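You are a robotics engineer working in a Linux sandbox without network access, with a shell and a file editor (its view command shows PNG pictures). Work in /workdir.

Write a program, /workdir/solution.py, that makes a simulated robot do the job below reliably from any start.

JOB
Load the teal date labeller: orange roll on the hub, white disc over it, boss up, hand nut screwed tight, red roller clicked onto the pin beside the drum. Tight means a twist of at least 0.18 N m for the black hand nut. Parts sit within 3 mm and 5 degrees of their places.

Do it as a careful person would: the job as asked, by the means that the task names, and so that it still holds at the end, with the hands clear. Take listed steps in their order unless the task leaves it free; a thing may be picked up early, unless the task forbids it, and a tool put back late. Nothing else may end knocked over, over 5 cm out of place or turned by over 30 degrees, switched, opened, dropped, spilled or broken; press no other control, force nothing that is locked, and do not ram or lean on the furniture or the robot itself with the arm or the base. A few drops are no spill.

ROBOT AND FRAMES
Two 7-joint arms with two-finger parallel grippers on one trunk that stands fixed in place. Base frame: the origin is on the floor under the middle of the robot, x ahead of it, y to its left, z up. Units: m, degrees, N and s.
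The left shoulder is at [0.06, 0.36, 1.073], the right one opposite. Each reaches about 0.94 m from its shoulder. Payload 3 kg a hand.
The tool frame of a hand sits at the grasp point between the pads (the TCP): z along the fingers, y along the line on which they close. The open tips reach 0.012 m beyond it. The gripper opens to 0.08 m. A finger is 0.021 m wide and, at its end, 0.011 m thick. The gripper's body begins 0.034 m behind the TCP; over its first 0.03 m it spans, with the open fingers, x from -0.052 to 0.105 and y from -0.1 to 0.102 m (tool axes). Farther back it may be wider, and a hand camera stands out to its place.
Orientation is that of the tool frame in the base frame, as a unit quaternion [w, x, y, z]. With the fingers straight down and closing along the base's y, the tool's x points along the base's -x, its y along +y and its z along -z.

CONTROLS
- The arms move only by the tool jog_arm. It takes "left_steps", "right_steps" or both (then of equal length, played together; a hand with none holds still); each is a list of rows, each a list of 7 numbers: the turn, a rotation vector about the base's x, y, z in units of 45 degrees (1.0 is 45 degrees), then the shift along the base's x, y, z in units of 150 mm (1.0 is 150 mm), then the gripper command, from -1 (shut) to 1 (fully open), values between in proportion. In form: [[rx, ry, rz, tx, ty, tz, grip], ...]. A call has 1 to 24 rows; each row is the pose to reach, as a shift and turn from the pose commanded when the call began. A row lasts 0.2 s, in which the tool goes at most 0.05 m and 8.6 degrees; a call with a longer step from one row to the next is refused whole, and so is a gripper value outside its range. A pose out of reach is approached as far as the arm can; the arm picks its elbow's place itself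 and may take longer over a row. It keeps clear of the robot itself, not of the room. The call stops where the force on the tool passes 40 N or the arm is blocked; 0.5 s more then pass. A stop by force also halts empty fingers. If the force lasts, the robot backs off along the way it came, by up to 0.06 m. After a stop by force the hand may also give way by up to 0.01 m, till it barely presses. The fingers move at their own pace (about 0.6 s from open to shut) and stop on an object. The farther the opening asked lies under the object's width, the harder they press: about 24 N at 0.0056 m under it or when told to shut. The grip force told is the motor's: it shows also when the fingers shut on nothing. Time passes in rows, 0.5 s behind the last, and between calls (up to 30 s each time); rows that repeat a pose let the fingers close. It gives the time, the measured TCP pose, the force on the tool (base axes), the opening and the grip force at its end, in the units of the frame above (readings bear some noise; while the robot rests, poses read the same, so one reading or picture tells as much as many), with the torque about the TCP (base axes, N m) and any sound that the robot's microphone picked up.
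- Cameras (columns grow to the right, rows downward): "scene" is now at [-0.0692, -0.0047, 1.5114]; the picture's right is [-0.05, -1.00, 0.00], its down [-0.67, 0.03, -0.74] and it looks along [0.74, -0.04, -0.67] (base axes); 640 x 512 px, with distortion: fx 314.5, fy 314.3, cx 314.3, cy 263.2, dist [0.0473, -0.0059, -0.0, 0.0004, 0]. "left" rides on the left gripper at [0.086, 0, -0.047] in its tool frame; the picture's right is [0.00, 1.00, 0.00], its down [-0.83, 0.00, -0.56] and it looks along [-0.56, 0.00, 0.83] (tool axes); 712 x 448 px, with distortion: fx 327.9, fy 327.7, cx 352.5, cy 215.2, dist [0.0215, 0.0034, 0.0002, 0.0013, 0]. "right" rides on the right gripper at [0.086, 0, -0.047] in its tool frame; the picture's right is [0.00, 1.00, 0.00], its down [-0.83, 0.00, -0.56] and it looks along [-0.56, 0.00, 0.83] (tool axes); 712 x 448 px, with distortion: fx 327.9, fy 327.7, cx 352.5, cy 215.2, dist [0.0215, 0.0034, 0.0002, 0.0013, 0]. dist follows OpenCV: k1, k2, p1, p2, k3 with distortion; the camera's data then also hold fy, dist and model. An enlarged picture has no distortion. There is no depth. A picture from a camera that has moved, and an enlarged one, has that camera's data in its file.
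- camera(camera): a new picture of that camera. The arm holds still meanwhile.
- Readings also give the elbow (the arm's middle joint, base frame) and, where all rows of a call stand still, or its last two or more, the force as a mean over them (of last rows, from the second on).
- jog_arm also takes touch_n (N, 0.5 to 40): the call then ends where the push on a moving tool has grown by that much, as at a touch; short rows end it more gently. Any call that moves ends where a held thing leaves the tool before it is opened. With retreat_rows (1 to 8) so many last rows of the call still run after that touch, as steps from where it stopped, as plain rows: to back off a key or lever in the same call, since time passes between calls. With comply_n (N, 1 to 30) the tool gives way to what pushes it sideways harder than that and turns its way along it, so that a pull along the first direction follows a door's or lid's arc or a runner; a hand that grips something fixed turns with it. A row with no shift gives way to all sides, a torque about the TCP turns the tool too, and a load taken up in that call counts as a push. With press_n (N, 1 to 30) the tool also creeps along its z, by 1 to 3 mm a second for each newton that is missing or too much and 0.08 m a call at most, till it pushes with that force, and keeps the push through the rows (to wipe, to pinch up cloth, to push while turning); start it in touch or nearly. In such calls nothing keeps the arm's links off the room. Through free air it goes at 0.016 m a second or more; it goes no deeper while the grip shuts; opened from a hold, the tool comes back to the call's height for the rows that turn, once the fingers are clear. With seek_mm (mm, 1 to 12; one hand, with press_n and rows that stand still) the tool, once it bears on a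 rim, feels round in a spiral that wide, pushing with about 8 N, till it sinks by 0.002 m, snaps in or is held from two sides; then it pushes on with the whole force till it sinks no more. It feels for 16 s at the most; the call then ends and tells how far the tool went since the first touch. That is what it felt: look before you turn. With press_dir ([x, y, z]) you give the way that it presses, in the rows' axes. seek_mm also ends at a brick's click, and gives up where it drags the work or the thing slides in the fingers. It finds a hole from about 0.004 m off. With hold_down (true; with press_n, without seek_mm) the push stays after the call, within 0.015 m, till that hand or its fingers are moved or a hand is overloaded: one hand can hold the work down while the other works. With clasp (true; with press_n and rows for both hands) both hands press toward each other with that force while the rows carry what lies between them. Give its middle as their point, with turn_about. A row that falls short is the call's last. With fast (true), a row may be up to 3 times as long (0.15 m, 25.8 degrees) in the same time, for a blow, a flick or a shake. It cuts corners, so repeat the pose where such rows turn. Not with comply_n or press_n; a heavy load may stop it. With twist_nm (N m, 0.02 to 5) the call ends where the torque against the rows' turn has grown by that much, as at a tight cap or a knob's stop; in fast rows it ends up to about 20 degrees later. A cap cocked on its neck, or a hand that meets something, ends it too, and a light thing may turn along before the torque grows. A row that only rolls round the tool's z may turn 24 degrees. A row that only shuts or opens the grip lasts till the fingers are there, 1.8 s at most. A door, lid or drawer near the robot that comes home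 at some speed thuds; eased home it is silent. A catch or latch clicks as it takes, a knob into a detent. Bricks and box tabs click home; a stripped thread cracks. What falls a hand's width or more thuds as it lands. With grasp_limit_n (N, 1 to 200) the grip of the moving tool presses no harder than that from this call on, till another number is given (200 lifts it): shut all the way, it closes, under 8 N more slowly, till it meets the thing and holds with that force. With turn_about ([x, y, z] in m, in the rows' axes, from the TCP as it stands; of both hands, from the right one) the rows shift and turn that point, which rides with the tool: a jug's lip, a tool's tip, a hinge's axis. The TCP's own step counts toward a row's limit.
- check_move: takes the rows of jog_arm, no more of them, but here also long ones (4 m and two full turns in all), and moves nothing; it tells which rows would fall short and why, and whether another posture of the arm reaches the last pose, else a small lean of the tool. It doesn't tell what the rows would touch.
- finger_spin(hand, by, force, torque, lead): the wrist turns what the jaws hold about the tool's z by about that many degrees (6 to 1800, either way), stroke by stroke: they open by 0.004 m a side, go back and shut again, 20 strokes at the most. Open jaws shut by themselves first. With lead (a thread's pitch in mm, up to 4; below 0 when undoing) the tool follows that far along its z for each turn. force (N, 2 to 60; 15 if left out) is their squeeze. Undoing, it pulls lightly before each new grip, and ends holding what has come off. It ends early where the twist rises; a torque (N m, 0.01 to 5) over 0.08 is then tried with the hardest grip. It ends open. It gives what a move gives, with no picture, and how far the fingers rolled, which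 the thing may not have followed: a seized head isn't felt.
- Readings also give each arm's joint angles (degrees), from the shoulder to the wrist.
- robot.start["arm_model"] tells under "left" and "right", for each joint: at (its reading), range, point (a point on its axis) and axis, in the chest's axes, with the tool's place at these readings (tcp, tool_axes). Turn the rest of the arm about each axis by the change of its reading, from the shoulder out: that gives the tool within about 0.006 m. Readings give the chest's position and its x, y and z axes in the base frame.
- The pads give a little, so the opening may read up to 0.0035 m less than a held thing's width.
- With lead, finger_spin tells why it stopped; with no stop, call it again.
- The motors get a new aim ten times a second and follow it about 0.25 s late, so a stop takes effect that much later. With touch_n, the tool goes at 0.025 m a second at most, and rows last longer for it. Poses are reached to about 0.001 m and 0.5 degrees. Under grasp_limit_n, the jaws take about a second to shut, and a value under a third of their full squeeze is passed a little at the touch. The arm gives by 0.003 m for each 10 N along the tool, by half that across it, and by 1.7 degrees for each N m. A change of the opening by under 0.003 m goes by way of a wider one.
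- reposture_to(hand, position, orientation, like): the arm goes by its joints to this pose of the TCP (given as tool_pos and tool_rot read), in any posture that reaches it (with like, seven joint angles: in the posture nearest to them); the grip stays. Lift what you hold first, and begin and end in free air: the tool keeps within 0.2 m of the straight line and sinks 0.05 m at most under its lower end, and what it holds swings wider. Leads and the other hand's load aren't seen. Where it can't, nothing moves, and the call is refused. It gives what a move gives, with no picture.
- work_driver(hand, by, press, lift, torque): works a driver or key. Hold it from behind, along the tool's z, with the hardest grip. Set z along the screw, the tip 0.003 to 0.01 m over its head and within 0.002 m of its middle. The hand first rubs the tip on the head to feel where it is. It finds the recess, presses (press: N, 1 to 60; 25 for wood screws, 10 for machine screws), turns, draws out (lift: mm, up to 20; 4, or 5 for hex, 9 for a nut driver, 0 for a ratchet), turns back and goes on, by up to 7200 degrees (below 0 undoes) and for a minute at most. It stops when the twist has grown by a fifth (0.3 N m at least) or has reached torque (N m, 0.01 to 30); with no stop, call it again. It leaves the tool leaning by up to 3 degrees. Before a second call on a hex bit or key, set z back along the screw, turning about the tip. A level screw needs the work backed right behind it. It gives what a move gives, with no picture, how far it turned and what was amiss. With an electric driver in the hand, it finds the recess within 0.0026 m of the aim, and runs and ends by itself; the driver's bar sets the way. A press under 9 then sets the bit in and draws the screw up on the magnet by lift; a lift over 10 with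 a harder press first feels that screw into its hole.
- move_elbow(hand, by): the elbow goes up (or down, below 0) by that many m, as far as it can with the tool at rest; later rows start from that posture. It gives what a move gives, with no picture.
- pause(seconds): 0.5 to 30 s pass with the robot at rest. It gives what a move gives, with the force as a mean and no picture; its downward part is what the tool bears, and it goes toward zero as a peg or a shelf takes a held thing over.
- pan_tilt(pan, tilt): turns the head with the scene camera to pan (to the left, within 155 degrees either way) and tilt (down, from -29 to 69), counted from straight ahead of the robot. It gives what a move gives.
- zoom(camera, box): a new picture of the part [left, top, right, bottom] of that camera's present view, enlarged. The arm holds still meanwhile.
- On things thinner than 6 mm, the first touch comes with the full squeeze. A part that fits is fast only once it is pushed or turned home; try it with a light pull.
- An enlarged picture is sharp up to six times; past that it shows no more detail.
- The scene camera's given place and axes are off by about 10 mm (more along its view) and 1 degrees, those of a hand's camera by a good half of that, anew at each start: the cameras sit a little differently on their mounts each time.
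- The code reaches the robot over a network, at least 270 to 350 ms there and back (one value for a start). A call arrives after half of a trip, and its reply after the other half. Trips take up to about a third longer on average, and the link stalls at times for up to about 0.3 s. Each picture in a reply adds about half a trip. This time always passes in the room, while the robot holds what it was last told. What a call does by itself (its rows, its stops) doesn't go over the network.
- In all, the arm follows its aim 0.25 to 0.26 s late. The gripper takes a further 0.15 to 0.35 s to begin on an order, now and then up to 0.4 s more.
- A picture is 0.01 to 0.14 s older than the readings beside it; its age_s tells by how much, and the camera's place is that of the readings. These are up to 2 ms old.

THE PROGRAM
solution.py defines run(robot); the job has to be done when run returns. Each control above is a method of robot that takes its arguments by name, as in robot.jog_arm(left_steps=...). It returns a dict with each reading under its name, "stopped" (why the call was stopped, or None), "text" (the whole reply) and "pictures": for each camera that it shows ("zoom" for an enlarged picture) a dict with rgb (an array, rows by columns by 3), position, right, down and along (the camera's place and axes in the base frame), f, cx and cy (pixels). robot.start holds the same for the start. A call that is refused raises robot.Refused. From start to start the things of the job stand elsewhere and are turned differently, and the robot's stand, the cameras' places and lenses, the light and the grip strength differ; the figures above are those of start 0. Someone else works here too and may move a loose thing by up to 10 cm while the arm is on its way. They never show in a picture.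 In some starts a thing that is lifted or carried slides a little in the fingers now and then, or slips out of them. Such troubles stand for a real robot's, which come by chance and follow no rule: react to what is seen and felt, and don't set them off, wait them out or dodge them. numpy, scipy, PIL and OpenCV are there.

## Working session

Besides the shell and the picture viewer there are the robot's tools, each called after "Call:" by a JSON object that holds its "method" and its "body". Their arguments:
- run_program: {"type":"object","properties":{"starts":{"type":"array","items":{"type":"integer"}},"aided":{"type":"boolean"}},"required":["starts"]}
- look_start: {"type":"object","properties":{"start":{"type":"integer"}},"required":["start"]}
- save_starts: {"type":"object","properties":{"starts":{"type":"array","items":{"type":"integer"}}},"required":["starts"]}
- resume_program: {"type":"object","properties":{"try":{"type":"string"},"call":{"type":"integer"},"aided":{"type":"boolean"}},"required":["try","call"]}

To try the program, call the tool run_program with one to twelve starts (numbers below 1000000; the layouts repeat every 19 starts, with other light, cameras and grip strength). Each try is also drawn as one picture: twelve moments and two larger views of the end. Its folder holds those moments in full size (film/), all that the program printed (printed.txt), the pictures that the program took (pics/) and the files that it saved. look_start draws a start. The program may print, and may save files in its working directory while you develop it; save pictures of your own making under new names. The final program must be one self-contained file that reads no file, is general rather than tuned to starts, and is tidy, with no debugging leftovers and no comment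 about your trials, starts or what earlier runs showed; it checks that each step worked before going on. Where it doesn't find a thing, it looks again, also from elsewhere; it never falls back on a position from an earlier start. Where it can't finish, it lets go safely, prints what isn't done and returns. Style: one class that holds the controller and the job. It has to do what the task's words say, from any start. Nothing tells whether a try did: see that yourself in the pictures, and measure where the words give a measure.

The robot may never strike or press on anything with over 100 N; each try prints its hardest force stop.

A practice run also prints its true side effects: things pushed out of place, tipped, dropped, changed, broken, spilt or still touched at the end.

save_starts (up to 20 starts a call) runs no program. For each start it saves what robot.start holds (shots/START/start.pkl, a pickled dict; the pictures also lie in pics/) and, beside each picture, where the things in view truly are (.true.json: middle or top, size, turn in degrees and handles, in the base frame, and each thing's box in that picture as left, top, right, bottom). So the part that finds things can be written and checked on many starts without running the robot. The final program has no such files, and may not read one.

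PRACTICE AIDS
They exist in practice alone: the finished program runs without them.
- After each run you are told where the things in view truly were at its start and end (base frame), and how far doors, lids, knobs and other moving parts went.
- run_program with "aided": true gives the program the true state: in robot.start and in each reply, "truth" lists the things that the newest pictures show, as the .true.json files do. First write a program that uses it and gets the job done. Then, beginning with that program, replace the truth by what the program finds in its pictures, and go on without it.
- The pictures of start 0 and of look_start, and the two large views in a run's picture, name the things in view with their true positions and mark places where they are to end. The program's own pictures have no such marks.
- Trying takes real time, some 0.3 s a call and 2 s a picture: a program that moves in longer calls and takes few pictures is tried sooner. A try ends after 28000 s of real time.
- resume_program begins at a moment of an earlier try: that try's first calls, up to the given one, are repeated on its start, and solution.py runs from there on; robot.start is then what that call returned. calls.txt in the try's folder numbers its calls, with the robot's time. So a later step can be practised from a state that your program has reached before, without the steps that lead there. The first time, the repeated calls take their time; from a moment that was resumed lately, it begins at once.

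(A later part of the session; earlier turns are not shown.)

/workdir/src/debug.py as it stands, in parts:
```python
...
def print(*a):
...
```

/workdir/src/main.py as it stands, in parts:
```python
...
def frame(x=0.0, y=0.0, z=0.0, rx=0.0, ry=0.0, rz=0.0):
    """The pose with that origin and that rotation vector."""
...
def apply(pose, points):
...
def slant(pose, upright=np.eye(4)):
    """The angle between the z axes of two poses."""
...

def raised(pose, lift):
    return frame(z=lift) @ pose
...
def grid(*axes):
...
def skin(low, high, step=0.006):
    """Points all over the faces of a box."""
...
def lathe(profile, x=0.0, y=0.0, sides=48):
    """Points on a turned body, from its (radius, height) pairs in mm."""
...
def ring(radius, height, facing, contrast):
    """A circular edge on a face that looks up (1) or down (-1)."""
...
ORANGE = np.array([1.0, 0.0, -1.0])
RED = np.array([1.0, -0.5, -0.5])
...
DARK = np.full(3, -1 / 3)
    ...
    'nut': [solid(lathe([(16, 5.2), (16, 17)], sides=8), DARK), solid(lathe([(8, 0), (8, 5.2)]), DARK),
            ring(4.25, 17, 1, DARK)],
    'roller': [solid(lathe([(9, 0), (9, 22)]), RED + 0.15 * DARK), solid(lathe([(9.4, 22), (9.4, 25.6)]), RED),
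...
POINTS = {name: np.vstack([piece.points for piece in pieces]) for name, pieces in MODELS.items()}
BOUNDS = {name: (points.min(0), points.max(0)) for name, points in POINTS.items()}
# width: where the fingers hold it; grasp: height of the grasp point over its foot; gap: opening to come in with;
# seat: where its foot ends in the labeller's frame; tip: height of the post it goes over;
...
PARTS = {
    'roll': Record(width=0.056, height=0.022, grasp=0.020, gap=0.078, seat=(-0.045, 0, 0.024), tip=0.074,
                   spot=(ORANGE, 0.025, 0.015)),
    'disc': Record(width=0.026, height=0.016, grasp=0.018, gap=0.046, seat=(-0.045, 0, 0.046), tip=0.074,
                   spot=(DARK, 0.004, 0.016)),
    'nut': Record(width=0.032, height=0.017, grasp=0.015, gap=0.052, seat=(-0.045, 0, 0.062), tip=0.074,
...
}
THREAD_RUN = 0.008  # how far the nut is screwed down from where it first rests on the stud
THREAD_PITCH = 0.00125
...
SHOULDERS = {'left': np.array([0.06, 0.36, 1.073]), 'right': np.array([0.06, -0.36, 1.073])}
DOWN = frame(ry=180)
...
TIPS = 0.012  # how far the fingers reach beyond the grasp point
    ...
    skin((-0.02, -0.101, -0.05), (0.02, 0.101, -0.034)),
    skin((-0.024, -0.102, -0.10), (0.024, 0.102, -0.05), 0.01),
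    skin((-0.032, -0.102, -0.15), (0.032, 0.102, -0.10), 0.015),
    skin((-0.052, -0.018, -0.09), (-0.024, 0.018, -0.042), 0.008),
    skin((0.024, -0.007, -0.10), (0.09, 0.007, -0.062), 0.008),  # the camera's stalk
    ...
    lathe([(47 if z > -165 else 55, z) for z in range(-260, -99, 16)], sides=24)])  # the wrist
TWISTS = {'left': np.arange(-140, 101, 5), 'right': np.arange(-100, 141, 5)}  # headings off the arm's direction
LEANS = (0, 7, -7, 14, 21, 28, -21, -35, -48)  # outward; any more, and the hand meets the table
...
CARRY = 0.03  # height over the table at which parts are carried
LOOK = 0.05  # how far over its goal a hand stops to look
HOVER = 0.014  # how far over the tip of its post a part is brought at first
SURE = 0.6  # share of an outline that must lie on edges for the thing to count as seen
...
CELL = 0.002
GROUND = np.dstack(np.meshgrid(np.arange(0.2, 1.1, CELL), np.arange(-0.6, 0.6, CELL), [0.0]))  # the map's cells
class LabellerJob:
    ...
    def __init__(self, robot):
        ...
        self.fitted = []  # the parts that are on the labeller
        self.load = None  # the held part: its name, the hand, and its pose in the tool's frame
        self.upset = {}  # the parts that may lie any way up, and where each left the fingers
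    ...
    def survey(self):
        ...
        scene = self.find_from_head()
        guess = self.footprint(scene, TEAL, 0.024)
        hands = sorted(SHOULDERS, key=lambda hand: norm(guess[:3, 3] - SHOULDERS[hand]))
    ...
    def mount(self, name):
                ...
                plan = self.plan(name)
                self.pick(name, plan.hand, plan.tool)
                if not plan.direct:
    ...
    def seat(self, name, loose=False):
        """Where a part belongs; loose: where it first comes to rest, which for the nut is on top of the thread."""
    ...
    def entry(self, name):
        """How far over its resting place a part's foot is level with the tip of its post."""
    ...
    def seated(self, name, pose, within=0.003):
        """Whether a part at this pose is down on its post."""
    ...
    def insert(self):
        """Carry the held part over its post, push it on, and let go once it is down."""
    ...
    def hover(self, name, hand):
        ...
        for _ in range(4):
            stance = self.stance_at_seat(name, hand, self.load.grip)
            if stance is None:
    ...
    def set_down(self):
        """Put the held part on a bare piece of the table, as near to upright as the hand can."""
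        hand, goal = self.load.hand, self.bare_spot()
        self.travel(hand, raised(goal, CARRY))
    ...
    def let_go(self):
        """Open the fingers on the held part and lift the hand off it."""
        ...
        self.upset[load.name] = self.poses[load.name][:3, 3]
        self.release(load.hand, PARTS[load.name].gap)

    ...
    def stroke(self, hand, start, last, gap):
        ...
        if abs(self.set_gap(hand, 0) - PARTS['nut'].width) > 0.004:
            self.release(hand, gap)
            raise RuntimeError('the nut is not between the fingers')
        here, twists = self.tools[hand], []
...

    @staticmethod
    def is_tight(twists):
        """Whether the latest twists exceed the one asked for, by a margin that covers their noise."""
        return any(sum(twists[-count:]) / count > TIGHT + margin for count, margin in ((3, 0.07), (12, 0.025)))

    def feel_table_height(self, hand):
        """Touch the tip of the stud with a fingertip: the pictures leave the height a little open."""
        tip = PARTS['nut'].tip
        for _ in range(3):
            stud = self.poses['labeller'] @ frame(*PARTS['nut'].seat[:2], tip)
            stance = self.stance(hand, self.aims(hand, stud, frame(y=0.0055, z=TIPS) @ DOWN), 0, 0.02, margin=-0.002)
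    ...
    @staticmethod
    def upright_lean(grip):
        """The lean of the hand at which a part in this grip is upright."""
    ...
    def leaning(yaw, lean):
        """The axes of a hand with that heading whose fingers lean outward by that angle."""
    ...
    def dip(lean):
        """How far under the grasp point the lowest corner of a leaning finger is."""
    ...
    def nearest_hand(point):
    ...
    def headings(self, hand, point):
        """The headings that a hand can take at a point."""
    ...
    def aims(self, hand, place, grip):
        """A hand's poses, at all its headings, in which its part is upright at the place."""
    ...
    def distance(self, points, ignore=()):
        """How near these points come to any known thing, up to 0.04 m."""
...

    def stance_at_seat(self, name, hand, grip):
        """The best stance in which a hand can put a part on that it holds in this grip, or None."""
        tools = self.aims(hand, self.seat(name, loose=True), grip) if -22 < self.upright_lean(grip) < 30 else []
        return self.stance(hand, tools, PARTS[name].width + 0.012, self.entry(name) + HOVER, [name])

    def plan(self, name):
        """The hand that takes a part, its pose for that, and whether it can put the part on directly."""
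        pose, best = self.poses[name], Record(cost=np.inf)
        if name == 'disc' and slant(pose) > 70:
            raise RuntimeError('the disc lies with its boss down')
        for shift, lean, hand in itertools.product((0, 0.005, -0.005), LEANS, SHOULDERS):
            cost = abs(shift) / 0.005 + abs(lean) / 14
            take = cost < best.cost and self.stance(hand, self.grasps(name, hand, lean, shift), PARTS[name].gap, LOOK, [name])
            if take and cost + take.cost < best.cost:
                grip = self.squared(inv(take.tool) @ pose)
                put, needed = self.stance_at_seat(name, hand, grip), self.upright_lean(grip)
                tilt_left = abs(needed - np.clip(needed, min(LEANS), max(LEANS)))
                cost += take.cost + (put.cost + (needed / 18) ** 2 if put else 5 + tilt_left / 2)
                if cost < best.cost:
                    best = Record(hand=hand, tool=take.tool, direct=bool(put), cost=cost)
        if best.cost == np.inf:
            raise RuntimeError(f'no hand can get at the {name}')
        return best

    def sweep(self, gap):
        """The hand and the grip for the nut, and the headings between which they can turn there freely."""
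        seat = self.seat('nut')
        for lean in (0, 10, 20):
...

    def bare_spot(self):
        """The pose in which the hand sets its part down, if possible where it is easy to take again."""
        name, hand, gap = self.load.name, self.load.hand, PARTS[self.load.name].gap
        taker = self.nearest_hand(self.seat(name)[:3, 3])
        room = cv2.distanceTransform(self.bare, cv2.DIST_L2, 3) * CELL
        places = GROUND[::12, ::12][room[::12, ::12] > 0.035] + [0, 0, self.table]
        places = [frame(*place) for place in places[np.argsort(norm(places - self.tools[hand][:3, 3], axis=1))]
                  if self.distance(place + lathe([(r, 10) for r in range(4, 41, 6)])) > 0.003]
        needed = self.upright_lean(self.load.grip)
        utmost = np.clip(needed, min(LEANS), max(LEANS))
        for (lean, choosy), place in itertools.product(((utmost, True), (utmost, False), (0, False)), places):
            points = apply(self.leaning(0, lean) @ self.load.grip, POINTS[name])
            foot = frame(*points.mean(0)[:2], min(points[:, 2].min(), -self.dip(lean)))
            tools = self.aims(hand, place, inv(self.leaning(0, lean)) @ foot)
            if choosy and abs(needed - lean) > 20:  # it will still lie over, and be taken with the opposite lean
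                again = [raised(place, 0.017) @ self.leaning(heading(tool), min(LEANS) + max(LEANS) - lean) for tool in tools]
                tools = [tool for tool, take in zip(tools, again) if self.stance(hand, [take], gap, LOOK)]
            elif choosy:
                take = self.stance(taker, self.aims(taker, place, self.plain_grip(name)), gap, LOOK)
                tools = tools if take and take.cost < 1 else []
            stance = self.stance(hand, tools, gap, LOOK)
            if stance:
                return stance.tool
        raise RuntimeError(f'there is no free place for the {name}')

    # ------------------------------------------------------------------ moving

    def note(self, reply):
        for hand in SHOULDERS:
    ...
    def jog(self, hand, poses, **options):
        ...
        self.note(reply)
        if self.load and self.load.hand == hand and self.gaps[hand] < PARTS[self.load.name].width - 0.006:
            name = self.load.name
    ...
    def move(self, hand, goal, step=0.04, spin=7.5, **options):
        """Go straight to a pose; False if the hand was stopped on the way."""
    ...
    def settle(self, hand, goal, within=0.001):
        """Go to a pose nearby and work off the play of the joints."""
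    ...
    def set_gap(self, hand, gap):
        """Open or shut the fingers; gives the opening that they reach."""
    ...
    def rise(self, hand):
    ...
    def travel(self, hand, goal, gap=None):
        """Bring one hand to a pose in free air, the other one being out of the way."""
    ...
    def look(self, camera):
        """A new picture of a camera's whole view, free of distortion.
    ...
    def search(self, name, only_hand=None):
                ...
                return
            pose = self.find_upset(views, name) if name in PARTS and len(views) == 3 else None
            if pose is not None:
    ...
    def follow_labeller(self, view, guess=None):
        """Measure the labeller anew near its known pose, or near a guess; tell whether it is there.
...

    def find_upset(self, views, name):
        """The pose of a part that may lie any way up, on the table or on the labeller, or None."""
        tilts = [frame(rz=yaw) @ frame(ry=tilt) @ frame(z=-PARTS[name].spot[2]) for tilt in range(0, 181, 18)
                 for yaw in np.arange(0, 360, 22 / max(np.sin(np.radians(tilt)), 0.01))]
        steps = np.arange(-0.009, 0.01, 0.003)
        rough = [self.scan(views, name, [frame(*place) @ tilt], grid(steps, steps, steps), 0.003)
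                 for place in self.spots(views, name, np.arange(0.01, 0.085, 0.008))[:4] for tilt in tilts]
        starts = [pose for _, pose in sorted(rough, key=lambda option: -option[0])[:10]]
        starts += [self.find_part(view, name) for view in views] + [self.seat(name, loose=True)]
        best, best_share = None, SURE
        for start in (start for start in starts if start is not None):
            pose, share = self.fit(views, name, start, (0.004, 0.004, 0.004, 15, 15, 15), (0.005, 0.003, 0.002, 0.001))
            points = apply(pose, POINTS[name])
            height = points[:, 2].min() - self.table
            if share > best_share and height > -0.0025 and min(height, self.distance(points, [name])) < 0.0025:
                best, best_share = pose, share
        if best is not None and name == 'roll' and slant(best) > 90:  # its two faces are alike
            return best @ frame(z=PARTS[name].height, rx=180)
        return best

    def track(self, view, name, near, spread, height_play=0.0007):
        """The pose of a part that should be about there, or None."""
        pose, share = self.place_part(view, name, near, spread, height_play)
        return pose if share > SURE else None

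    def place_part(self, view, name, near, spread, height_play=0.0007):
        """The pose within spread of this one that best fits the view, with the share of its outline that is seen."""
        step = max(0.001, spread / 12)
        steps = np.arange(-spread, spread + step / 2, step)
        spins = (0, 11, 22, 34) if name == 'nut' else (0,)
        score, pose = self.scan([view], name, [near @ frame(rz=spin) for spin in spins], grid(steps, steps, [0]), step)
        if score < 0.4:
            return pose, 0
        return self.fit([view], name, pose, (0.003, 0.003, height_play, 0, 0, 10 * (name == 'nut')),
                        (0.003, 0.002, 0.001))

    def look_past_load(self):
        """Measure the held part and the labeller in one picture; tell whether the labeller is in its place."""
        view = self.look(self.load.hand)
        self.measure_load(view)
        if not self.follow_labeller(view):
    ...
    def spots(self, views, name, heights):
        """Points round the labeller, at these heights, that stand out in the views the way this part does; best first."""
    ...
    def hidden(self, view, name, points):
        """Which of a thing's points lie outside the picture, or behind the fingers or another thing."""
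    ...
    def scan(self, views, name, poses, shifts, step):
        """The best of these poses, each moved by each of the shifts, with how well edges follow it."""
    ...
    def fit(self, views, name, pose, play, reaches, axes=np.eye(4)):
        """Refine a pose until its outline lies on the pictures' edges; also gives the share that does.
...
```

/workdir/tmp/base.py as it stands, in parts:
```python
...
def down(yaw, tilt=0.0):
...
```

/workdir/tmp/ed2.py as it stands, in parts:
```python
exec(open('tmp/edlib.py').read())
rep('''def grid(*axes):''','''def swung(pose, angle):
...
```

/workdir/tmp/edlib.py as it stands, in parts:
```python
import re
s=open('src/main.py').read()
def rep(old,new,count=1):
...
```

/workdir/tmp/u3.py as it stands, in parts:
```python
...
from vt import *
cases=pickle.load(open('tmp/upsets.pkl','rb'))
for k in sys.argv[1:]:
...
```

View /workdir/tmp/m.png

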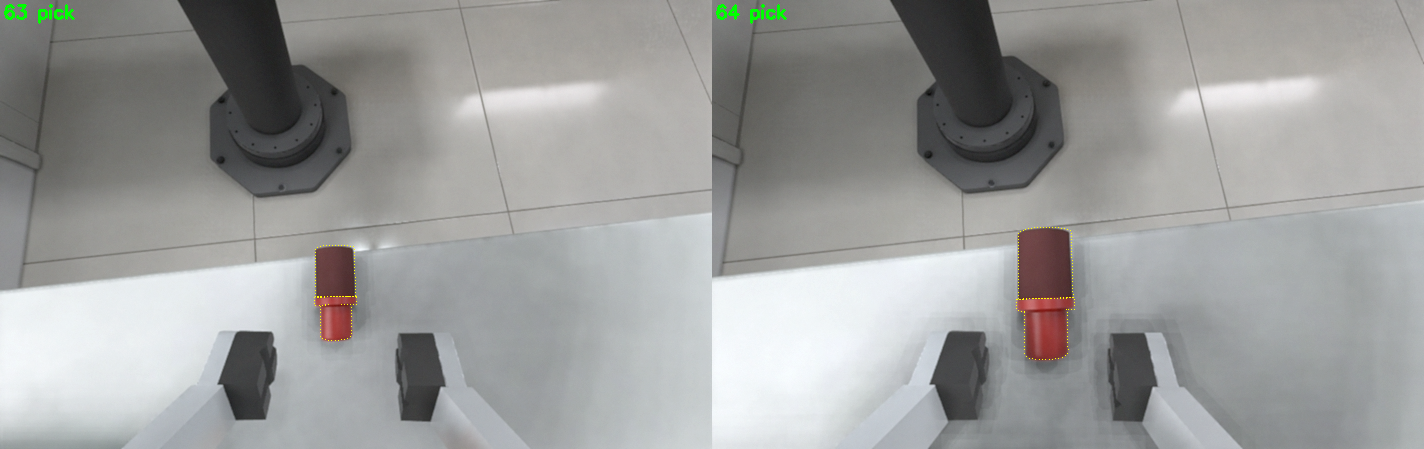

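```bash
cd /workdir && cat > tmp/e1.py <<'EOF'
exec(open('tmp/edlib.py').read())
rep("""    skin((-0.024, -0.102, -0.10), (0.024, 0.102, -0.05), 0.01),
    skin((-0.032, -0.102, -0.15), (0.032, 0.102, -0.10), 0.015),
""","""    skin((-0.027, -0.102, -0.062), (0.027, 0.102, -0.05), 0.01),
    skin((-0.033, -0.103, -0.15), (0.033, 0.103, -0.062), 0.012),
""")
rep("""            ring(4.25, 17, 1, DARK)],""","""            ring(4.25, 17, 1, DARK), ring(4.25, 0, -1, DARK)],""")
rep("""THREAD_RUN = 0.008""","""PLATE = 0.024  # height of the labeller's plate
THREAD_RUN = 0.008""")
s=s.replace("TEAL, 0.024)","TEAL, PLATE)")
method('find_upset','''
    def find_upset(self, views, name):
        """The pose of a part that may lie any way up, on the table or on the labeller, or None."""
        best, best_merit = None, SURE + 0.1
        for pose, tilt_play in self.ways_to_lie(views, name):
            clear = [view for view in views if self.hidden(view, name, apply(pose, POINTS[name])).mean() < 0.45]
            if len(clear) < 2:
                continue
            play = (0.004, 0.004, 0.001 + tilt_play / 5000, 15 if slant(pose) % 179 > 1 else 1, tilt_play, 15)
            pose = self.fit(clear, name, pose, play, (0.004, 0.002, 0.001), frame(rz=pointing(pose)))[0]
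            share = np.mean([self.fit([view], name, pose, (0.002, 0.002), (0.002, 0.001))[1] for view in clear])
            points = apply(pose, POINTS[name])
            room = min(points[:, 2].min() - self.table, self.distance(points, [name]))
            merit = share - tilt_play / 150
            if merit > best_merit and (abs(room) < 0.004 or self.seated(name, pose)):
                best, best_merit = pose, merit
        if best is not None and name == 'roll' and slant(best) > 90:  # its two faces are alike
            return best @ frame(z=PARTS[name].height, rx=180)
        return best

    def ways_to_lie(self, views, name):
        """Rough poses that a fallen part may have, each with how far its tilt is open."""
        resting = [[(0, 0)], [(0, 180)], [(yaw, 90) for yaw in range(0, 360, 15)]]
        propped = [frame(rz=yaw) @ frame(ry=tilt) @ frame(z=-PARTS[name].spot[2]) for tilt in range(18, 170, 18)
                   for yaw in np.arange(0, 360, 22 / np.sin(np.radians(tilt)))]
        fine, coarse = np.arange(-0.016, 0.0161, 0.002), np.arange(-0.009, 0.01, 0.003)
        ways = [(self.seat(name, loose=True), 5)]
        for spot in self.spots(views, name, np.arange(0.01, 0.085, 0.008))[:8]:
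            clear = [view for view in views if not self.hidden(view, name, spot[None])[0]]
            if len(clear) < 2:
                continue
            on_labeller = self.distance(spot[None], self.poses.keys() - {'labeller'}) < 0.04
            for floor, turns in itertools.product((0, PLATE) if on_labeller else (0,), resting):
                poses = [self.laid(name, [*spot[:2], self.table + floor], *angles) for angles in turns]
                ways += [(pose, 1) for pose in self.best_scans(clear, name, poses, grid(fine, fine, [0]), 0.002, 3)]
            if on_labeller:
                poses = [frame(*spot) @ tilt for tilt in propped]
                ways += [(pose, 15) for pose in self.best_scans(clear, name, poses, grid(*[coarse] * 3), 0.003, 5)]
        return [(pose @ frame(rz=spin), play) for pose, play in ways for spin in ((0, 22) if name == 'nut' else (0,))]

    def best_scans(self, views, name, poses, shifts, step, count):
        """So many of these poses that edges follow best, each moved by its best shift."""
        scans = [self.scan(views, name, [pose], shifts, step) for pose in poses]
        return [pose for _, pose in sorted(scans, key=lambda scan: -scan[0])[:count]]
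''')
rep('''def raised(pose, lift):''','''def pointing(pose):
    """The direction toward which a pose's z axis tilts."""
    return np.degrees(np.arctan2(pose[1, 2], pose[0, 2]))


def raised(pose, lift):''')
rep('''    @staticmethod
    def squared(grip):''','''    @staticmethod
    def laid(name, place, yaw, tilt):
        """The pose of a part that rests on a place, tilted toward that direction."""
        pose = frame(rz=yaw) @ frame(ry=tilt)
        points = apply(pose, POINTS[name])
        low, high = points.min(0), points.max(0)
        return frame(*np.subtract(place, [*(low + high)[:2] / 2, low[2]])) @ pose

    @staticmethod
    def squared(grip):''')
open('src/main.py','w').write(s)
EOF
cp src/main.py src/main_v3.py; python3 tmp/e1.py; cat > tmp/u4.py <<'EOF'
import sys,glob,pickle,re; sys.path.insert(0,'tmp')
from vt import *
cases=pickle.load(open('tmp/upsets.pkl','rb')); good=0; T=[]
for k,(n,es,t) in cases.items():
    if len(sys.argv)>1 and not any(k.startswith(a) for a in sys.argv[1:]): continue
    j,_=replay(es[-1]); j.poses.pop(n,None); views=[replay(e)[1] for e in es]
    for v in views: j.follow_labeller(v)
    t0=time.time(); P=j.find_upset(views,n); T.append(time.time()-t0)
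    if P is None: print(k,n,'NONE',t['centre'],t['tilt'],'hid',[round(j.hidden(v,n,np.array([t['centre']])).mean(),1) for v in views]); continue
    pts=apply(P,POINTS[n]); d=((pts.min(0)+pts.max(0))/2-t['centre'])*1000
    if norm(d)>5 or abs(slant(P)-t['tilt'])>5: print(k,n,'BAD',d.round(1),'%.0f'%slant(P),t['tilt'])
    else: good+=1
print(good,'of',len(T),'time',np.percentile(T,[50,100]).round(1))
EOF
time python3 tmp/u4.py
```

```text
024_start2:33 nut NONE [0.618, 0.006, 0.882] 180 hid [np.float64(0.0), np.float64(0.0), np.float64(0.0)]
024_start2:34 nut NONE [0.618, 0.006, 0.882] 180 hid [np.float64(0.0), np.float64(0.0), np.float64(1.0)]
40 of 42 time [ 6.1 15.8]
real	4m36.390s
user	4m35.415s
sys	0m5.378s
```

```bash
cd /workdir && cat > tmp/u3.py <<'EOF'
import sys,glob,pickle,re; sys.path.insert(0,'tmp')
from vt import *
cases=pickle.load(open('tmp/upsets.pkl','rb'))
for k in sys.argv[1:]:
    name,es,t=cases[k]; self,_=replay(es[-1]); self.poses.pop(name,None); views=[replay(e)[1] for e in es]
    for v in views: self.follow_labeller(v)
    print(k,t['centre'],t['tilt'],(self.spots(views,name,np.arange(0.01, 0.085, 0.008))[:8]*1000).round().tolist()); out=[]
    for pose, tilt_play in self.ways_to_lie(views, name):
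        clear = [view for view in views if self.hidden(view, name, apply(pose, POINTS[name])).mean() < 0.45]
        if len(clear) < 2: continue
        p0=pose
        play = (0.004, 0.004, 0.001 + tilt_play / 5000, 15 if slant(pose) % 179 > 1 else 1, tilt_play, 15)
        pose,s0 = self.fit(clear, name, pose, play, (0.004, 0.002, 0.001), frame(rz=pointing(pose)))
        sh=[self.fit([view], name, pose, (0.002, 0.002), (0.002, 0.001))[1] for view in clear]
        points = apply(pose, POINTS[name]); room = min(points[:, 2].min() - self.table, self.distance(points, [name]))
        m=[0,0,PARTS[name].height/2]
        out.append((np.mean(sh),f"{(apply(p0,m)*1000).round()} {slant(p0):.0f} -> {(apply(pose,m)*1000).round()} tilt {slant(pose):.0f} play {tilt_play} joint {s0:.2f} each {np.round(sh,2)} room {room*1000:.1f}"))
    for o in sorted(out,reverse=True)[:8]: print('  ',o[1])
EOF
python3 tmp/u3.py 024_start2:33 024_start0:38 024_start9:33 024_start4:38
```

```text
024_start2:33 [0.618, 0.006, 0.882] 180 [[716.0, -114.0, 860.0], [588.0, 102.0, 900.0], [622.0, 4.0, 868.0], [616.0, -10.0, 884.0], [618.0, -30.0, 876.0], [618.0, 114.0, 884.0], [612.0, 34.0, 900.0], [938.0, 212.0, 884.0]]
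   [618.   6. 883.] 180 -> [619.   6. 883.] tilt 180 play 1 joint 0.69 each [0.69 0.84 0.54] room 0.2
   [618.   6. 883.] 180 -> [619.   6. 883.] tilt 180 play 1 joint 0.67 each [0.64 0.84 0.49] room 0.3
   [618.   6. 883.] 0 -> [616.   5. 882.] tilt 0 play 1 joint 0.41 each [0.44 0.71 0.24] room -0.5
   [617. -20. 894.] 108 -> [618. -24. 893.] tilt 106 play 15 joint 0.34 each [0.68 0.12 0.5 ] room -8.9
   [589. 119. 866.] 90 -> [589. 120. 867.] tilt 90 play 1 joint 0.35 each [0.47 0.49 0.28] room -10.9
   [589. 119. 866.] 90 -> [588. 120. 866.] tilt 90 play 1 joint 0.33 each [0.39 0.51 0.32] room -10.8
   [612. -18. 891.] 126 -> [613. -21. 890.] tilt 121 play 15 joint 0.31 each [0.37 0.18 0.59] room -10.4
   [612. -18. 891.] 126 -> [613. -20. 891.] tilt 122 play 15 joint 0.29 each [0.37 0.15 0.61] room -10.5
024_start0:38 [0.561, -0.193, 0.866] 90 [[718.0, -148.0, 860.0], [560.0, -188.0, 860.0], [534.0, -94.0, 916.0], [680.0, -16.0, 884.0], [538.0, -80.0, 916.0], [544.0, -56.0, 900.0], [548.0, -32.0, 884.0], [720.0, -46.0, 868.0]]
   [ 562. -191.  866.] 90 -> [ 562. -192.  867.] tilt 90 play 1 joint 0.85 each [0.83 0.8  0.93] room 0.9
   [ 562. -191.  866.] 90 -> [ 561. -192.  867.] tilt 90 play 1 joint 0.80 each [0.85 0.86 0.83] room 0.5
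   [ 558. -191.  866.] 90 -> [ 557. -189.  866.] tilt 90 play 1 joint 0.59 each [0.67 0.42 0.82] room 0.7
   [ 558. -191.  866.] 90 -> [ 557. -189.  866.] tilt 90 play 1 joint 0.59 each [0.65 0.45 0.75] room 0.2
   [ 557. -191.  866.] 90 -> [ 558. -190.  866.] tilt 90 play 1 joint 0.55 each [0.6  0.35 0.75] room 0.4
   [ 557. -191.  866.] 90 -> [ 558. -190.  866.] tilt 91 play 1 joint 0.55 each [0.67 0.26 0.75] room -0.7
   [ 564. -192.  859.] 180 -> [ 565. -192.  860.] tilt 180 play 1 joint 0.31 each [0.42 0.27 0.61] room 0.8
   [ 564. -192.  859.] 180 -> [ 565. -193.  860.] tilt 180 play 1 joint 0.32 each [0.22 0.32 0.71] room 0.6
024_start9:33 [0.654, -0.017, 0.882] 180 [[794.0, -34.0, 860.0], [652.0, -12.0, 876.0], [696.0, 90.0, 893.0], [602.0, 22.0, 876.0], [574.0, 54.0, 868.0], [1008.0, 242.0, 868.0], [992.0, 240.0, 876.0], [974.0, 230.0, 885.0]]
   [652. -16. 883.] 180 -> [653. -17. 883.] tilt 180 play 1 joint 0.93 each [0.95 1.   0.9 ] room 0.1
   [655. -18. 884.] 162 -> [653. -17. 883.] tilt 178 play 15 joint 0.94 each [0.95 1.   0.89] room -0.4
   [652. -18. 881.] 162 -> [653. -17. 883.] tilt 178 play 15 joint 0.94 each [0.93 1.   0.9 ] room 0.0
   [655. -18. 881.] 162 -> [653. -17. 883.] tilt 178 play 15 joint 0.94 each [0.92 1.   0.89] room -0.4
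   [652. -15. 884.] 162 -> [653. -17. 883.] tilt 178 play 15 joint 0.93 each [0.9 1.  0.9] room 0.1
   [655. -18. 884.] 162 -> [653. -17. 883.] tilt 179 play 15 joint 0.93 each [0.93 1.   0.88] room -0.1
   [652. -16. 883.] 180 -> [653. -17. 883.] tilt 180 play 1 joint 0.94 each [0.9  1.   0.88] room 0.1
   [655. -18. 881.] 162 -> [653. -17. 883.] tilt 178 play 15 joint 0.93 each [0.89 1.   0.87] room -0.4
024_start4:38 [0.569, -0.023, 0.858] 0 [[566.0, -22.0, 860.0], [610.0, -166.0, 860.0], [680.0, -104.0, 885.0], [636.0, 14.0, 893.0], [684.0, 36.0, 885.0], [672.0, 34.0, 893.0], [588.0, -78.0, 933.0], [638.0, -122.0, 876.0]]
   [568. -24. 859.] 0 -> [568. -24. 859.] tilt 0 play 1 joint 0.99 each [1.   1.   0.98] room -0.1
   [568. -24. 859.] 0 -> [568. -24. 859.] tilt 0 play 1 joint 0.99 each [0.98 1.   0.98] room -0.1
   [568. -24. 859.] 180 -> [568. -23. 861.] tilt 180 play 1 joint 0.56 each [0.83 0.8  0.85] room 2.0
   [568. -24. 859.] 180 -> [569. -25. 860.] tilt 180 play 1 joint 0.51 each [0.79 0.41 0.79] room 1.1
   [565. -30. 866.] 90 -> [565. -29. 865.] tilt 90 play 1 joint 0.35 each [0.52 0.61 0.38] room -0.3
   [569. -29. 866.] 90 -> [568. -29. 865.] tilt 90 play 1 joint 0.40 each [0.38 0.6  0.46] room -1.6
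   [569. -29. 866.] 90 -> [569. -29. 865.] tilt 90 play 1 joint 0.35 each [0.34 0.66 0.36] room -0.6
   [565. -30. 866.] 90 -> [566. -30. 865.] tilt 90 play 1 joint 0.35 each [0.4  0.64 0.29] room -1.4
```

```bash
cd /workdir && cat > tmp/e1.py <<'EOF'
exec(open('tmp/edlib.py').read())
rep("        best, best_merit = None, SURE + 0.1\n","        best, best_merit = None, SURE\n")
a=s.index("# width: where the fingers hold it"); b=s.index("PLATE = 0.024")
s=s[:a]+'''# width: where the fingers hold it; grasp: height of the grasp point over its foot; topples: tilt at which it falls over;
# seat: where its foot ends in the labeller's frame; tip: height of the post it goes over;
# spot: colour, radius and height of the patch by which it stands out.
PARTS = {
    'roll': Record(width=0.056, height=0.022, grasp=0.020, topples=55, seat=(-0.045, 0, 0.024), tip=0.074,
                   spot=(ORANGE, 0.025, 0.015)),
    'disc': Record(width=0.026, height=0.016, grasp=0.018, topples=60, seat=(-0.045, 0, 0.046), tip=0.074,
                   spot=(DARK, 0.004, 0.016)),
    'nut': Record(width=0.032, height=0.017, grasp=0.015, topples=55, seat=(-0.045, 0, 0.062), tip=0.074,
                  spot=(DARK, 0.016, 0.010)),
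    'roller': Record(width=0.014, height=0.040, grasp=0.039, topples=18, seat=(0.036, 0.022, 0.024), tip=0.0444,
                     spot=(RED, 0.010, 0.025)),
}
'''+s[b:]
rep("""TWISTS = {""","""SLACK = 0.021  # by how much the fingers stand wider than a part that they come down on
TWISTS = {""")
rep("""        self.load = None  # the held part: its name, the hand, and its pose in the tool's frame""",
"""        self.load = None  # the held part: its name, the hand, its width there and its pose in the tool's frame""")
rep("self.pick(name, plan.hand, plan.tool)","self.pick(name, plan)")
method('pick','''
    def pick(self, name, plan):
        """Take a part as planned, and lift it."""
        hand, goal, expected = plan.hand, plan.tool, self.poses[name]
        self.tried.append(goal)
        self.travel(hand, raised(goal, LOOK), gap=plan.width + SLACK)
        for arrived in (False, True):
            pose = self.track(self.look(hand), name, self.poses[name], 0.012 - 0.006 * arrived)
            if pose is None:
                self.rise(hand)
                raise RuntimeError(f'the {name} is no longer where it was')
            self.poses[name] = pose
            goal = frame(*pose[:3, 3] - expected[:3, 3]) @ plan.tool
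            if not arrived:
                self.settle(hand, raised(goal, 0.018), within=0.0015)
                touched = not self.move(hand, goal, touch_n=4)
        if touched and self.tools[hand][2, 3] > goal[2, 3] + 0.004:
            self.rise(hand)
            raise RuntimeError(f'the hand met something beside the {name}')
        if touched:
            goal[2, 3] = self.tools[hand][2, 3] + 0.0005
        self.settle(hand, goal)
        if abs(self.set_gap(hand, 0) - plan.width) > 0.005:
            self.release(hand)
            raise RuntimeError(f'the fingers missed the {name}')
        grip = self.squared(inv(self.tools[hand]) @ self.poses.pop(name))
        self.load = Record(name=name, hand=hand, width=plan.width, grip=grip)
        lift = CARRY + apply(pose, POINTS[name])[:, 2].min() - self.table
        self.move(hand, raised(goal, 0.003))
        if not self.move(hand, raised(goal, lift), step=0.012, touch_n=10):
            self.let_go()
            raise RuntimeError(f'the {name} does not come up')
''')
rep("self.release(load.hand, PARTS[load.name].gap)","self.release(load.hand)")
method('release','''
    def release(self, hand):
        self.set_gap(hand, min(self.gaps[hand] + 0.012, 0.08))
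        self.rise(hand)
''')
rep("            self.release(hand, gap)\n","            self.release(hand)\n")
rep("self.gaps[hand] < PARTS[self.load.name].width - 0.006","self.gaps[hand] < self.load.width - 0.006")
method('squared','''
    @staticmethod
    def squared(grip):
        """How a part lies in the hand once the closing fingers have centred it and set it square to them."""
        if abs(grip[1, 2]) > 0.7:  # held by its ends
            return grip
        grip = frame(0, 0, 0, *np.cross([0, 1, 0], grip[:3, 2]) * np.degrees(grip[1, 2])) @ grip
        return frame(y=-grip[1, 3]) @ grip
''')
method('upright_lean','''
    @staticmethod
    def upright_lean(grip):
        """The lean of the hand at which a part in this grip is most nearly upright."""
        return np.degrees(np.arctan2(-grip[0, 2], -grip[2, 2])) if abs(grip[1, 2]) < 0.7 else 0.0

    def resting_tilt(self, name, grip, lean):
        """The tilt at which a part comes to rest when a hand with that lean sets it down."""
        tilt = slant(self.leaning(0, lean) @ grip)
        return 0 if tilt < PARTS[name].topples else 90 if tilt < 108 else 180
''')
method('grasps','''
    def grasps(self, name, pose, hand, lean, shift=0.0, by_ends=False):
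        """A hand's poses in which it can close on a loose part with that lean, shifted inward by that much."""
        part, tools = PARTS[name], []
        lowest = max(apply(pose, POINTS[name])[:, 2].min(), self.table) + 0.0015 + self.dip(lean)
        for yaw in self.headings(hand, pose[:3, 3]):
            tool = self.leaning(yaw, lean)
            angle, lengthwise = slant(tool @ DOWN, pose), abs(tool[:3, 1] @ pose[:3, 2])
            if lengthwise > 0.995 if by_ends else lengthwise < 0.1 and angle < max(slant(pose), abs(lean)) + 10:
                height = part.height / 2 if by_ends else part.grasp - TIPS + self.dip(angle)
                tool[:3, 3] = apply(pose, [0, 0, height]) - shift * frame(rz=yaw)[:3, 0]
                tools.append(raised(tool, max(lowest - tool[2, 3], 0)))
        return tools
''')
method('stance_at_seat','''
    def stance_at_seat(self, name, hand, grip):
        """The best stance in which a hand can put a part on that it holds in this grip, or None."""
        if slant(self.leaning(0, np.clip(self.upright_lean(grip), -18, 26)) @ grip) > 5:
            return None
        tools = self.aims(hand, self.seat(name, loose=True), grip)
        return self.stance(hand, tools, PARTS[name].width + 0.012, self.entry(name) + HOVER, [name])
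''')
method('plan','''
    def plan(self, name):
        """The hand that takes a part, its pose and opening for that, and whether it can put the part on directly."""
        part, pose, best = PARTS[name], self.poses[name], Record(cost=np.inf)
        if name == 'disc' and slant(pose) > 70:
            raise RuntimeError('the disc lies with its boss down')
        ways = [*itertools.product((0, 0.005, -0.005), LEANS, [False]), *itertools.product([0], (0, 21, -21), [True])]
        for (shift, lean, by_ends), hand in itertools.product(ways, SHOULDERS):
            cost, width = abs(shift) / 0.005 + abs(lean) / 14 + 2 * by_ends, part.height if by_ends else part.width
            tools = self.grasps(name, pose, hand, lean, shift, by_ends) if cost < best.cost else []
            take = self.stance(hand, tools, width + SLACK, LOOK, [name])
            if take and cost + take.cost < best.cost:
                grip = self.squared(inv(take.tool) @ pose)
                put, needed = self.stance_at_seat(name, hand, grip), self.upright_lean(grip)
                tilt_left = self.resting_tilt(name, grip, np.clip(needed, min(LEANS), max(LEANS)))
                cost += take.cost + (put.cost + (needed / 18) ** 2 if put else 5 + tilt_left / 12)
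                if cost < best.cost:
                    best = Record(hand=hand, tool=take.tool, width=width, direct=bool(put), cost=cost)
        if best.cost == np.inf:
            raise RuntimeError(f'no hand can get at the {name}')
        return best
''')
method('bare_spot','''
    def bare_spot(self):
        """The pose in which the hand sets its part down, if possible where it is easy to take again."""
        name, hand, grip = self.load.name, self.load.hand, self.load.grip
        room = cv2.distanceTransform(self.bare, cv2.DIST_L2, 3) * CELL
        places = GROUND[::12, ::12][room[::12, ::12] > 0.035] + [0, 0, self.table]
        places = [place for place in places[np.argsort(norm(places - self.tools[hand][:3, 3], axis=1))]
                  if self.distance(place + lathe([(r, 10) for r in range(4, 41, 6)])) > 0.003]
        utmost = np.clip(self.upright_lean(grip), min(LEANS), max(LEANS))
        for (lean, choosy), place in itertools.product(((utmost, True), (0, True), (utmost, False), (0, False)), places):
            points = apply(self.leaning(0, lean) @ grip, POINTS[name])
            foot = frame(*points.mean(0)[:2], min(points[:, 2].min(), -self.dip(lean)))
            tools = self.aims(hand, frame(*place), inv(self.leaning(0, lean)) @ foot)
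            tilt = self.resting_tilt(name, grip, lean)
            for choice in [tools[k:k + 3] for k in range(0, len(tools), 3)] if choosy and tilt else [tools]:
                stance = self.stance(hand, choice, self.load.width + SLACK, LOOK, margin=0.005)
                if stance and (not choosy or self.is_handy(name, self.laid(name, place, pointing(stance.tool @ grip), tilt))):
                    return stance.tool
        raise RuntimeError(f'there is no free place for the {name}')

    def is_handy(self, name, pose):
        """Whether a part at this pose is easy to take for its post or, if it lies over, for righting it."""
        upright = slant(pose) < 45
        hands = [self.nearest_hand(self.seat(name)[:3, 3])] if upright else SHOULDERS
        takes = (self.stance(hand, self.grasps(name, pose, hand, lean), PARTS[name].width + SLACK, LOOK, [name], 0.005)
                 for hand in hands for lean in ([0] if upright else (max(LEANS), min(LEANS))))
        return any(take and take.cost < (1 if upright else 2) for take in takes)
''')
open('src/main.py','w').write(s)
EOF
python3 tmp/e1.py; grep -n "\.gap\b" src/main.py; f() { tmp/lg.sh $1 $(grep -n "DROP $2" runs/$1/debug.txt | cut -d: -f1) 1900 175 | grep -v "fit labeller\|find \|look_from_above" | awk '/^   c/ && !/touch_n|gap 0.0[0-3][0-9]* [1-9]|reach/ {next} {print}' | sed -e 's/ yaw [-0-9.]* tilt/ tilt/' -e 's/ moved \[[^]]*\]//' | head -$3; }; f 024_start0 roller 60 | grep -B9 "made out" | head -24;  f 024_start0 nut 200 | grep -B7 "made out" | head -9; f 024_start9 nut 80 | grep -B7 "met some"; f 024_start8 nut 80 | grep -B7 "met some"
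```

```text
  fit roller [place_part] [577.4 146.2 850.1] yaw -10.3 slant 0.0 share 0.99 truth [0.576, 0.144, 0.87] tilt 0 [0.85, 0.89]
   c465 t1042.5 l n2  at [577.4 145.8 889.5] yaw -23 err [0.  0.1 0.1] 0.2 F[0.8, -0.2, 0.7] gap 0.0125 24.3  
   c466 t1044.6 l n3 {'touch_n': 10} at [576.9 147.1 918.6] yaw -22 err [-0.5  0.9 -0.3] 0.4 F[0.3, -0.2, -0.1] gap 0.0125 23.8  
   c467 t1046.2 l n3  at [607.1  95.3 917.1] yaw -22 err [ 0.9 -0.6 -1.5] 0.0 F[-0.1, 0.4, 0.9] gap 0.0125 24.7  
   c468 t1047.5 l n2  at [606.5  94.9 949.5] yaw -22 err [-0.6 -0.4  1.3] 0.0 F[1.1, 0.6, -0.1] gap 0.0125 23.8  
   c469 t1049.5 l n6  at [665.5  -6.6 947.7] yaw -31 err [ 0.7  0.  -0.5] 0.3 F[0.0, 0.2, 0.4] gap 0.0125 24.7  
  LOOK 104 c470 left hover
  fit roller [measure_load] [665.2  -6.  908. ] yaw -18.9 slant 0.9 share 0.22 truth [0.665, -0.006, 0.928] tilt 0 [0.908, 0.948]
  fit roller [measure_load] [692.6 -22.9 904.7] yaw -20.6 slant 30.9 share 0.61 truth [0.665, -0.006, 0.928] tilt 0 [0.908, 0.948]
Trying to click the roller onto its pin: the roller cannot be made out between the fingers.
--
  fit roller [place_part] [656.   98.7 850.1] yaw 67.0 slant 0.5 share 1.00 truth [0.655, 0.096, 0.87] tilt 0 [0.85, 0.89]
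   c491 t1093.9 l n2  at [656.4  98.4 889.6] yaw -24 err [ 0.1 -0.1  0.2] 0.0 F[0.1, 0.8, 0.9] gap 0.0126 23.9  
   c492 t1095.9 l n3 {'touch_n': 10} at [656.6  99.4 918.3] yaw -24 err [ 0.7  0.4 -0.5] 0.4 F[0.4, 0.1, -0.5] gap 0.0126 23.9  
   c493 t1097.0 l n1  at [657.1  78.3 917.8] yaw -24 err [-1.1 -1.8 -0.5] 0.1 F[0.3, 0.3, 0.9] gap 0.0126 23.9  
   c494 t1098.5 l n2  at [657.1  79.2 949.4] yaw -24 err [0.  0.9 1.1] 0.1 F[0.0, -1.0, -0.2] gap 0.0126 23.7  
   c495 t1100.3 l n5  at [664.7  -5.4 948. ] yaw -31 err [-0.9  1.3 -0.3] 0.3 F[-0.1, 0.3, 0.2] gap 0.0126 24.0  
  LOOK 110 c496 left hover
  fit roller [measure_load] [664.2  -4.6 908.8] yaw 59.7 slant 1.2 share 0.24 truth [0.664, -0.005, 0.929] tilt 1 [0.909, 0.949]
  fit roller [measure_load] [691.6 -21.2 905.7] yaw 60.0 slant 30.8 share 0.59 truth [0.664, -0.005, 0.929] tilt 1 [0.909, 0.949]
Trying to click the roller onto its pin: the roller cannot be made out between the fingers.
   c257 t625.1 l n3 {'touch_n': 10} at [ 566.5 -186.2  896.3] yaw -47 err [-0.1 -1.1 -0.2] 0.5 F[0.4, -0.2, -0.7] gap 0.0309 24.3  
   c258 t626.4 l n2  at [ 573.2 -147.7  896.5] yaw -47 err [0.  1.4 0.2] 0.2 F[0.3, 0.2, 0.4] gap 0.0309 23.6  
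   c259 t627.9 l n3  at [ 573.2 -148.5  953.2] yaw -47 err [ 0.  -0.8 -0.1] 0.1 F[0.1, 0.2, -0.5] gap 0.0309 24.1  
   c260 t630.0 l n6  at [590.8 -47.9 953.7] yaw -38 err [-0.8 -0.8  0.4] 0.2 F[-1.4, 0.5, 0.4] gap 0.0309 23.5  
  LOOK 73 c261 left hover
  fit nut [measure_load] [591.1 -46.9 938.8] yaw 47.1 slant 0.9 share 0.45 truth [0.591, -0.048, 0.947] tilt 1 [0.938, 0.955]
  fit nut [measure_load] [597.3 -51.7 934.6] yaw 46.0 slant 6.6 share 0.56 truth [0.591, -0.048, 0.947] tilt 1 [0.938, 0.955]
Trying to put the nut on the stud: the nut cannot be made out between the fingers.
--
  UPSET nut [612.5 176.9 866.4] yaw -136.4 slant 90.9 mid [606.4 171.  866.3] truth [0.607, 0.171, 0.866] tilt 90 [0.845, 0.887] 18.8s
  PLAN nut right lean 28 yaw 49 VIA TABLE cost 15.7 0.5s
  LOOK 39 c146 right pick
  fit nut [place_part] [612.2 176.9 866.2] yaw -136.0 slant 90.9 share 0.82 truth [0.607, 0.171, 0.866] tilt 90 [0.845, 0.887]
   c148 t292.5 r n1 {'touch_n': 4} at [599.6 164.9 871.3] yaw 49 err [0.2 0.2 4. ] 0.4 F[-0.3, 0.0, 0.3] gap 0.052 0.1 STOP 1 the force on the tool changed by as muc 
  LOOK 40 c149 right pick
  fit nut [place_part] [612.4 177.3 866.9] yaw -136.0 slant 90.9 share 0.78 truth [0.607, 0.171, 0.866] tilt 90 [0.845, 0.887]
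Trying to put the nut on the stud: the fingers met something beside the nut.
  UPSET nut [767.6 -80.1 867.7] yaw 8.6 slant 177.2 mid [767.2 -80.3 859.2] truth [0.766, -0.081, 0.858] tilt 180 [0.85, 0.867] 7.9s
  PLAN nut right lean 28 yaw 47 VIA TABLE cost 59.8 5.5s
  LOOK 38 c137 right pick
  fit nut [place_part] [766.5 -80.4 867.5] yaw 14.0 slant 177.2 share 0.88 truth [0.766, -0.081, 0.858] tilt 180 [0.85, 0.867]
   c139 t250.3 r n1 {'touch_n': 4} at [766.1 -80.3 878.3] yaw 47 err [-0.4  0.   8.8] 0.3 F[0.1, -0.7, -0.2] gap 0.0519 0.1 STOP 1 the force on the tool changed by as muc 
  LOOK 39 c140 right pick
  fit nut [place_part] [765.6 -81.4 867.6] yaw 10.5 slant 177.2 share 0.82 truth [0.766, -0.081, 0.858] tilt 180 [0.85, 0.867]
Trying to put the nut on the stud: the fingers met something beside the nut.
```

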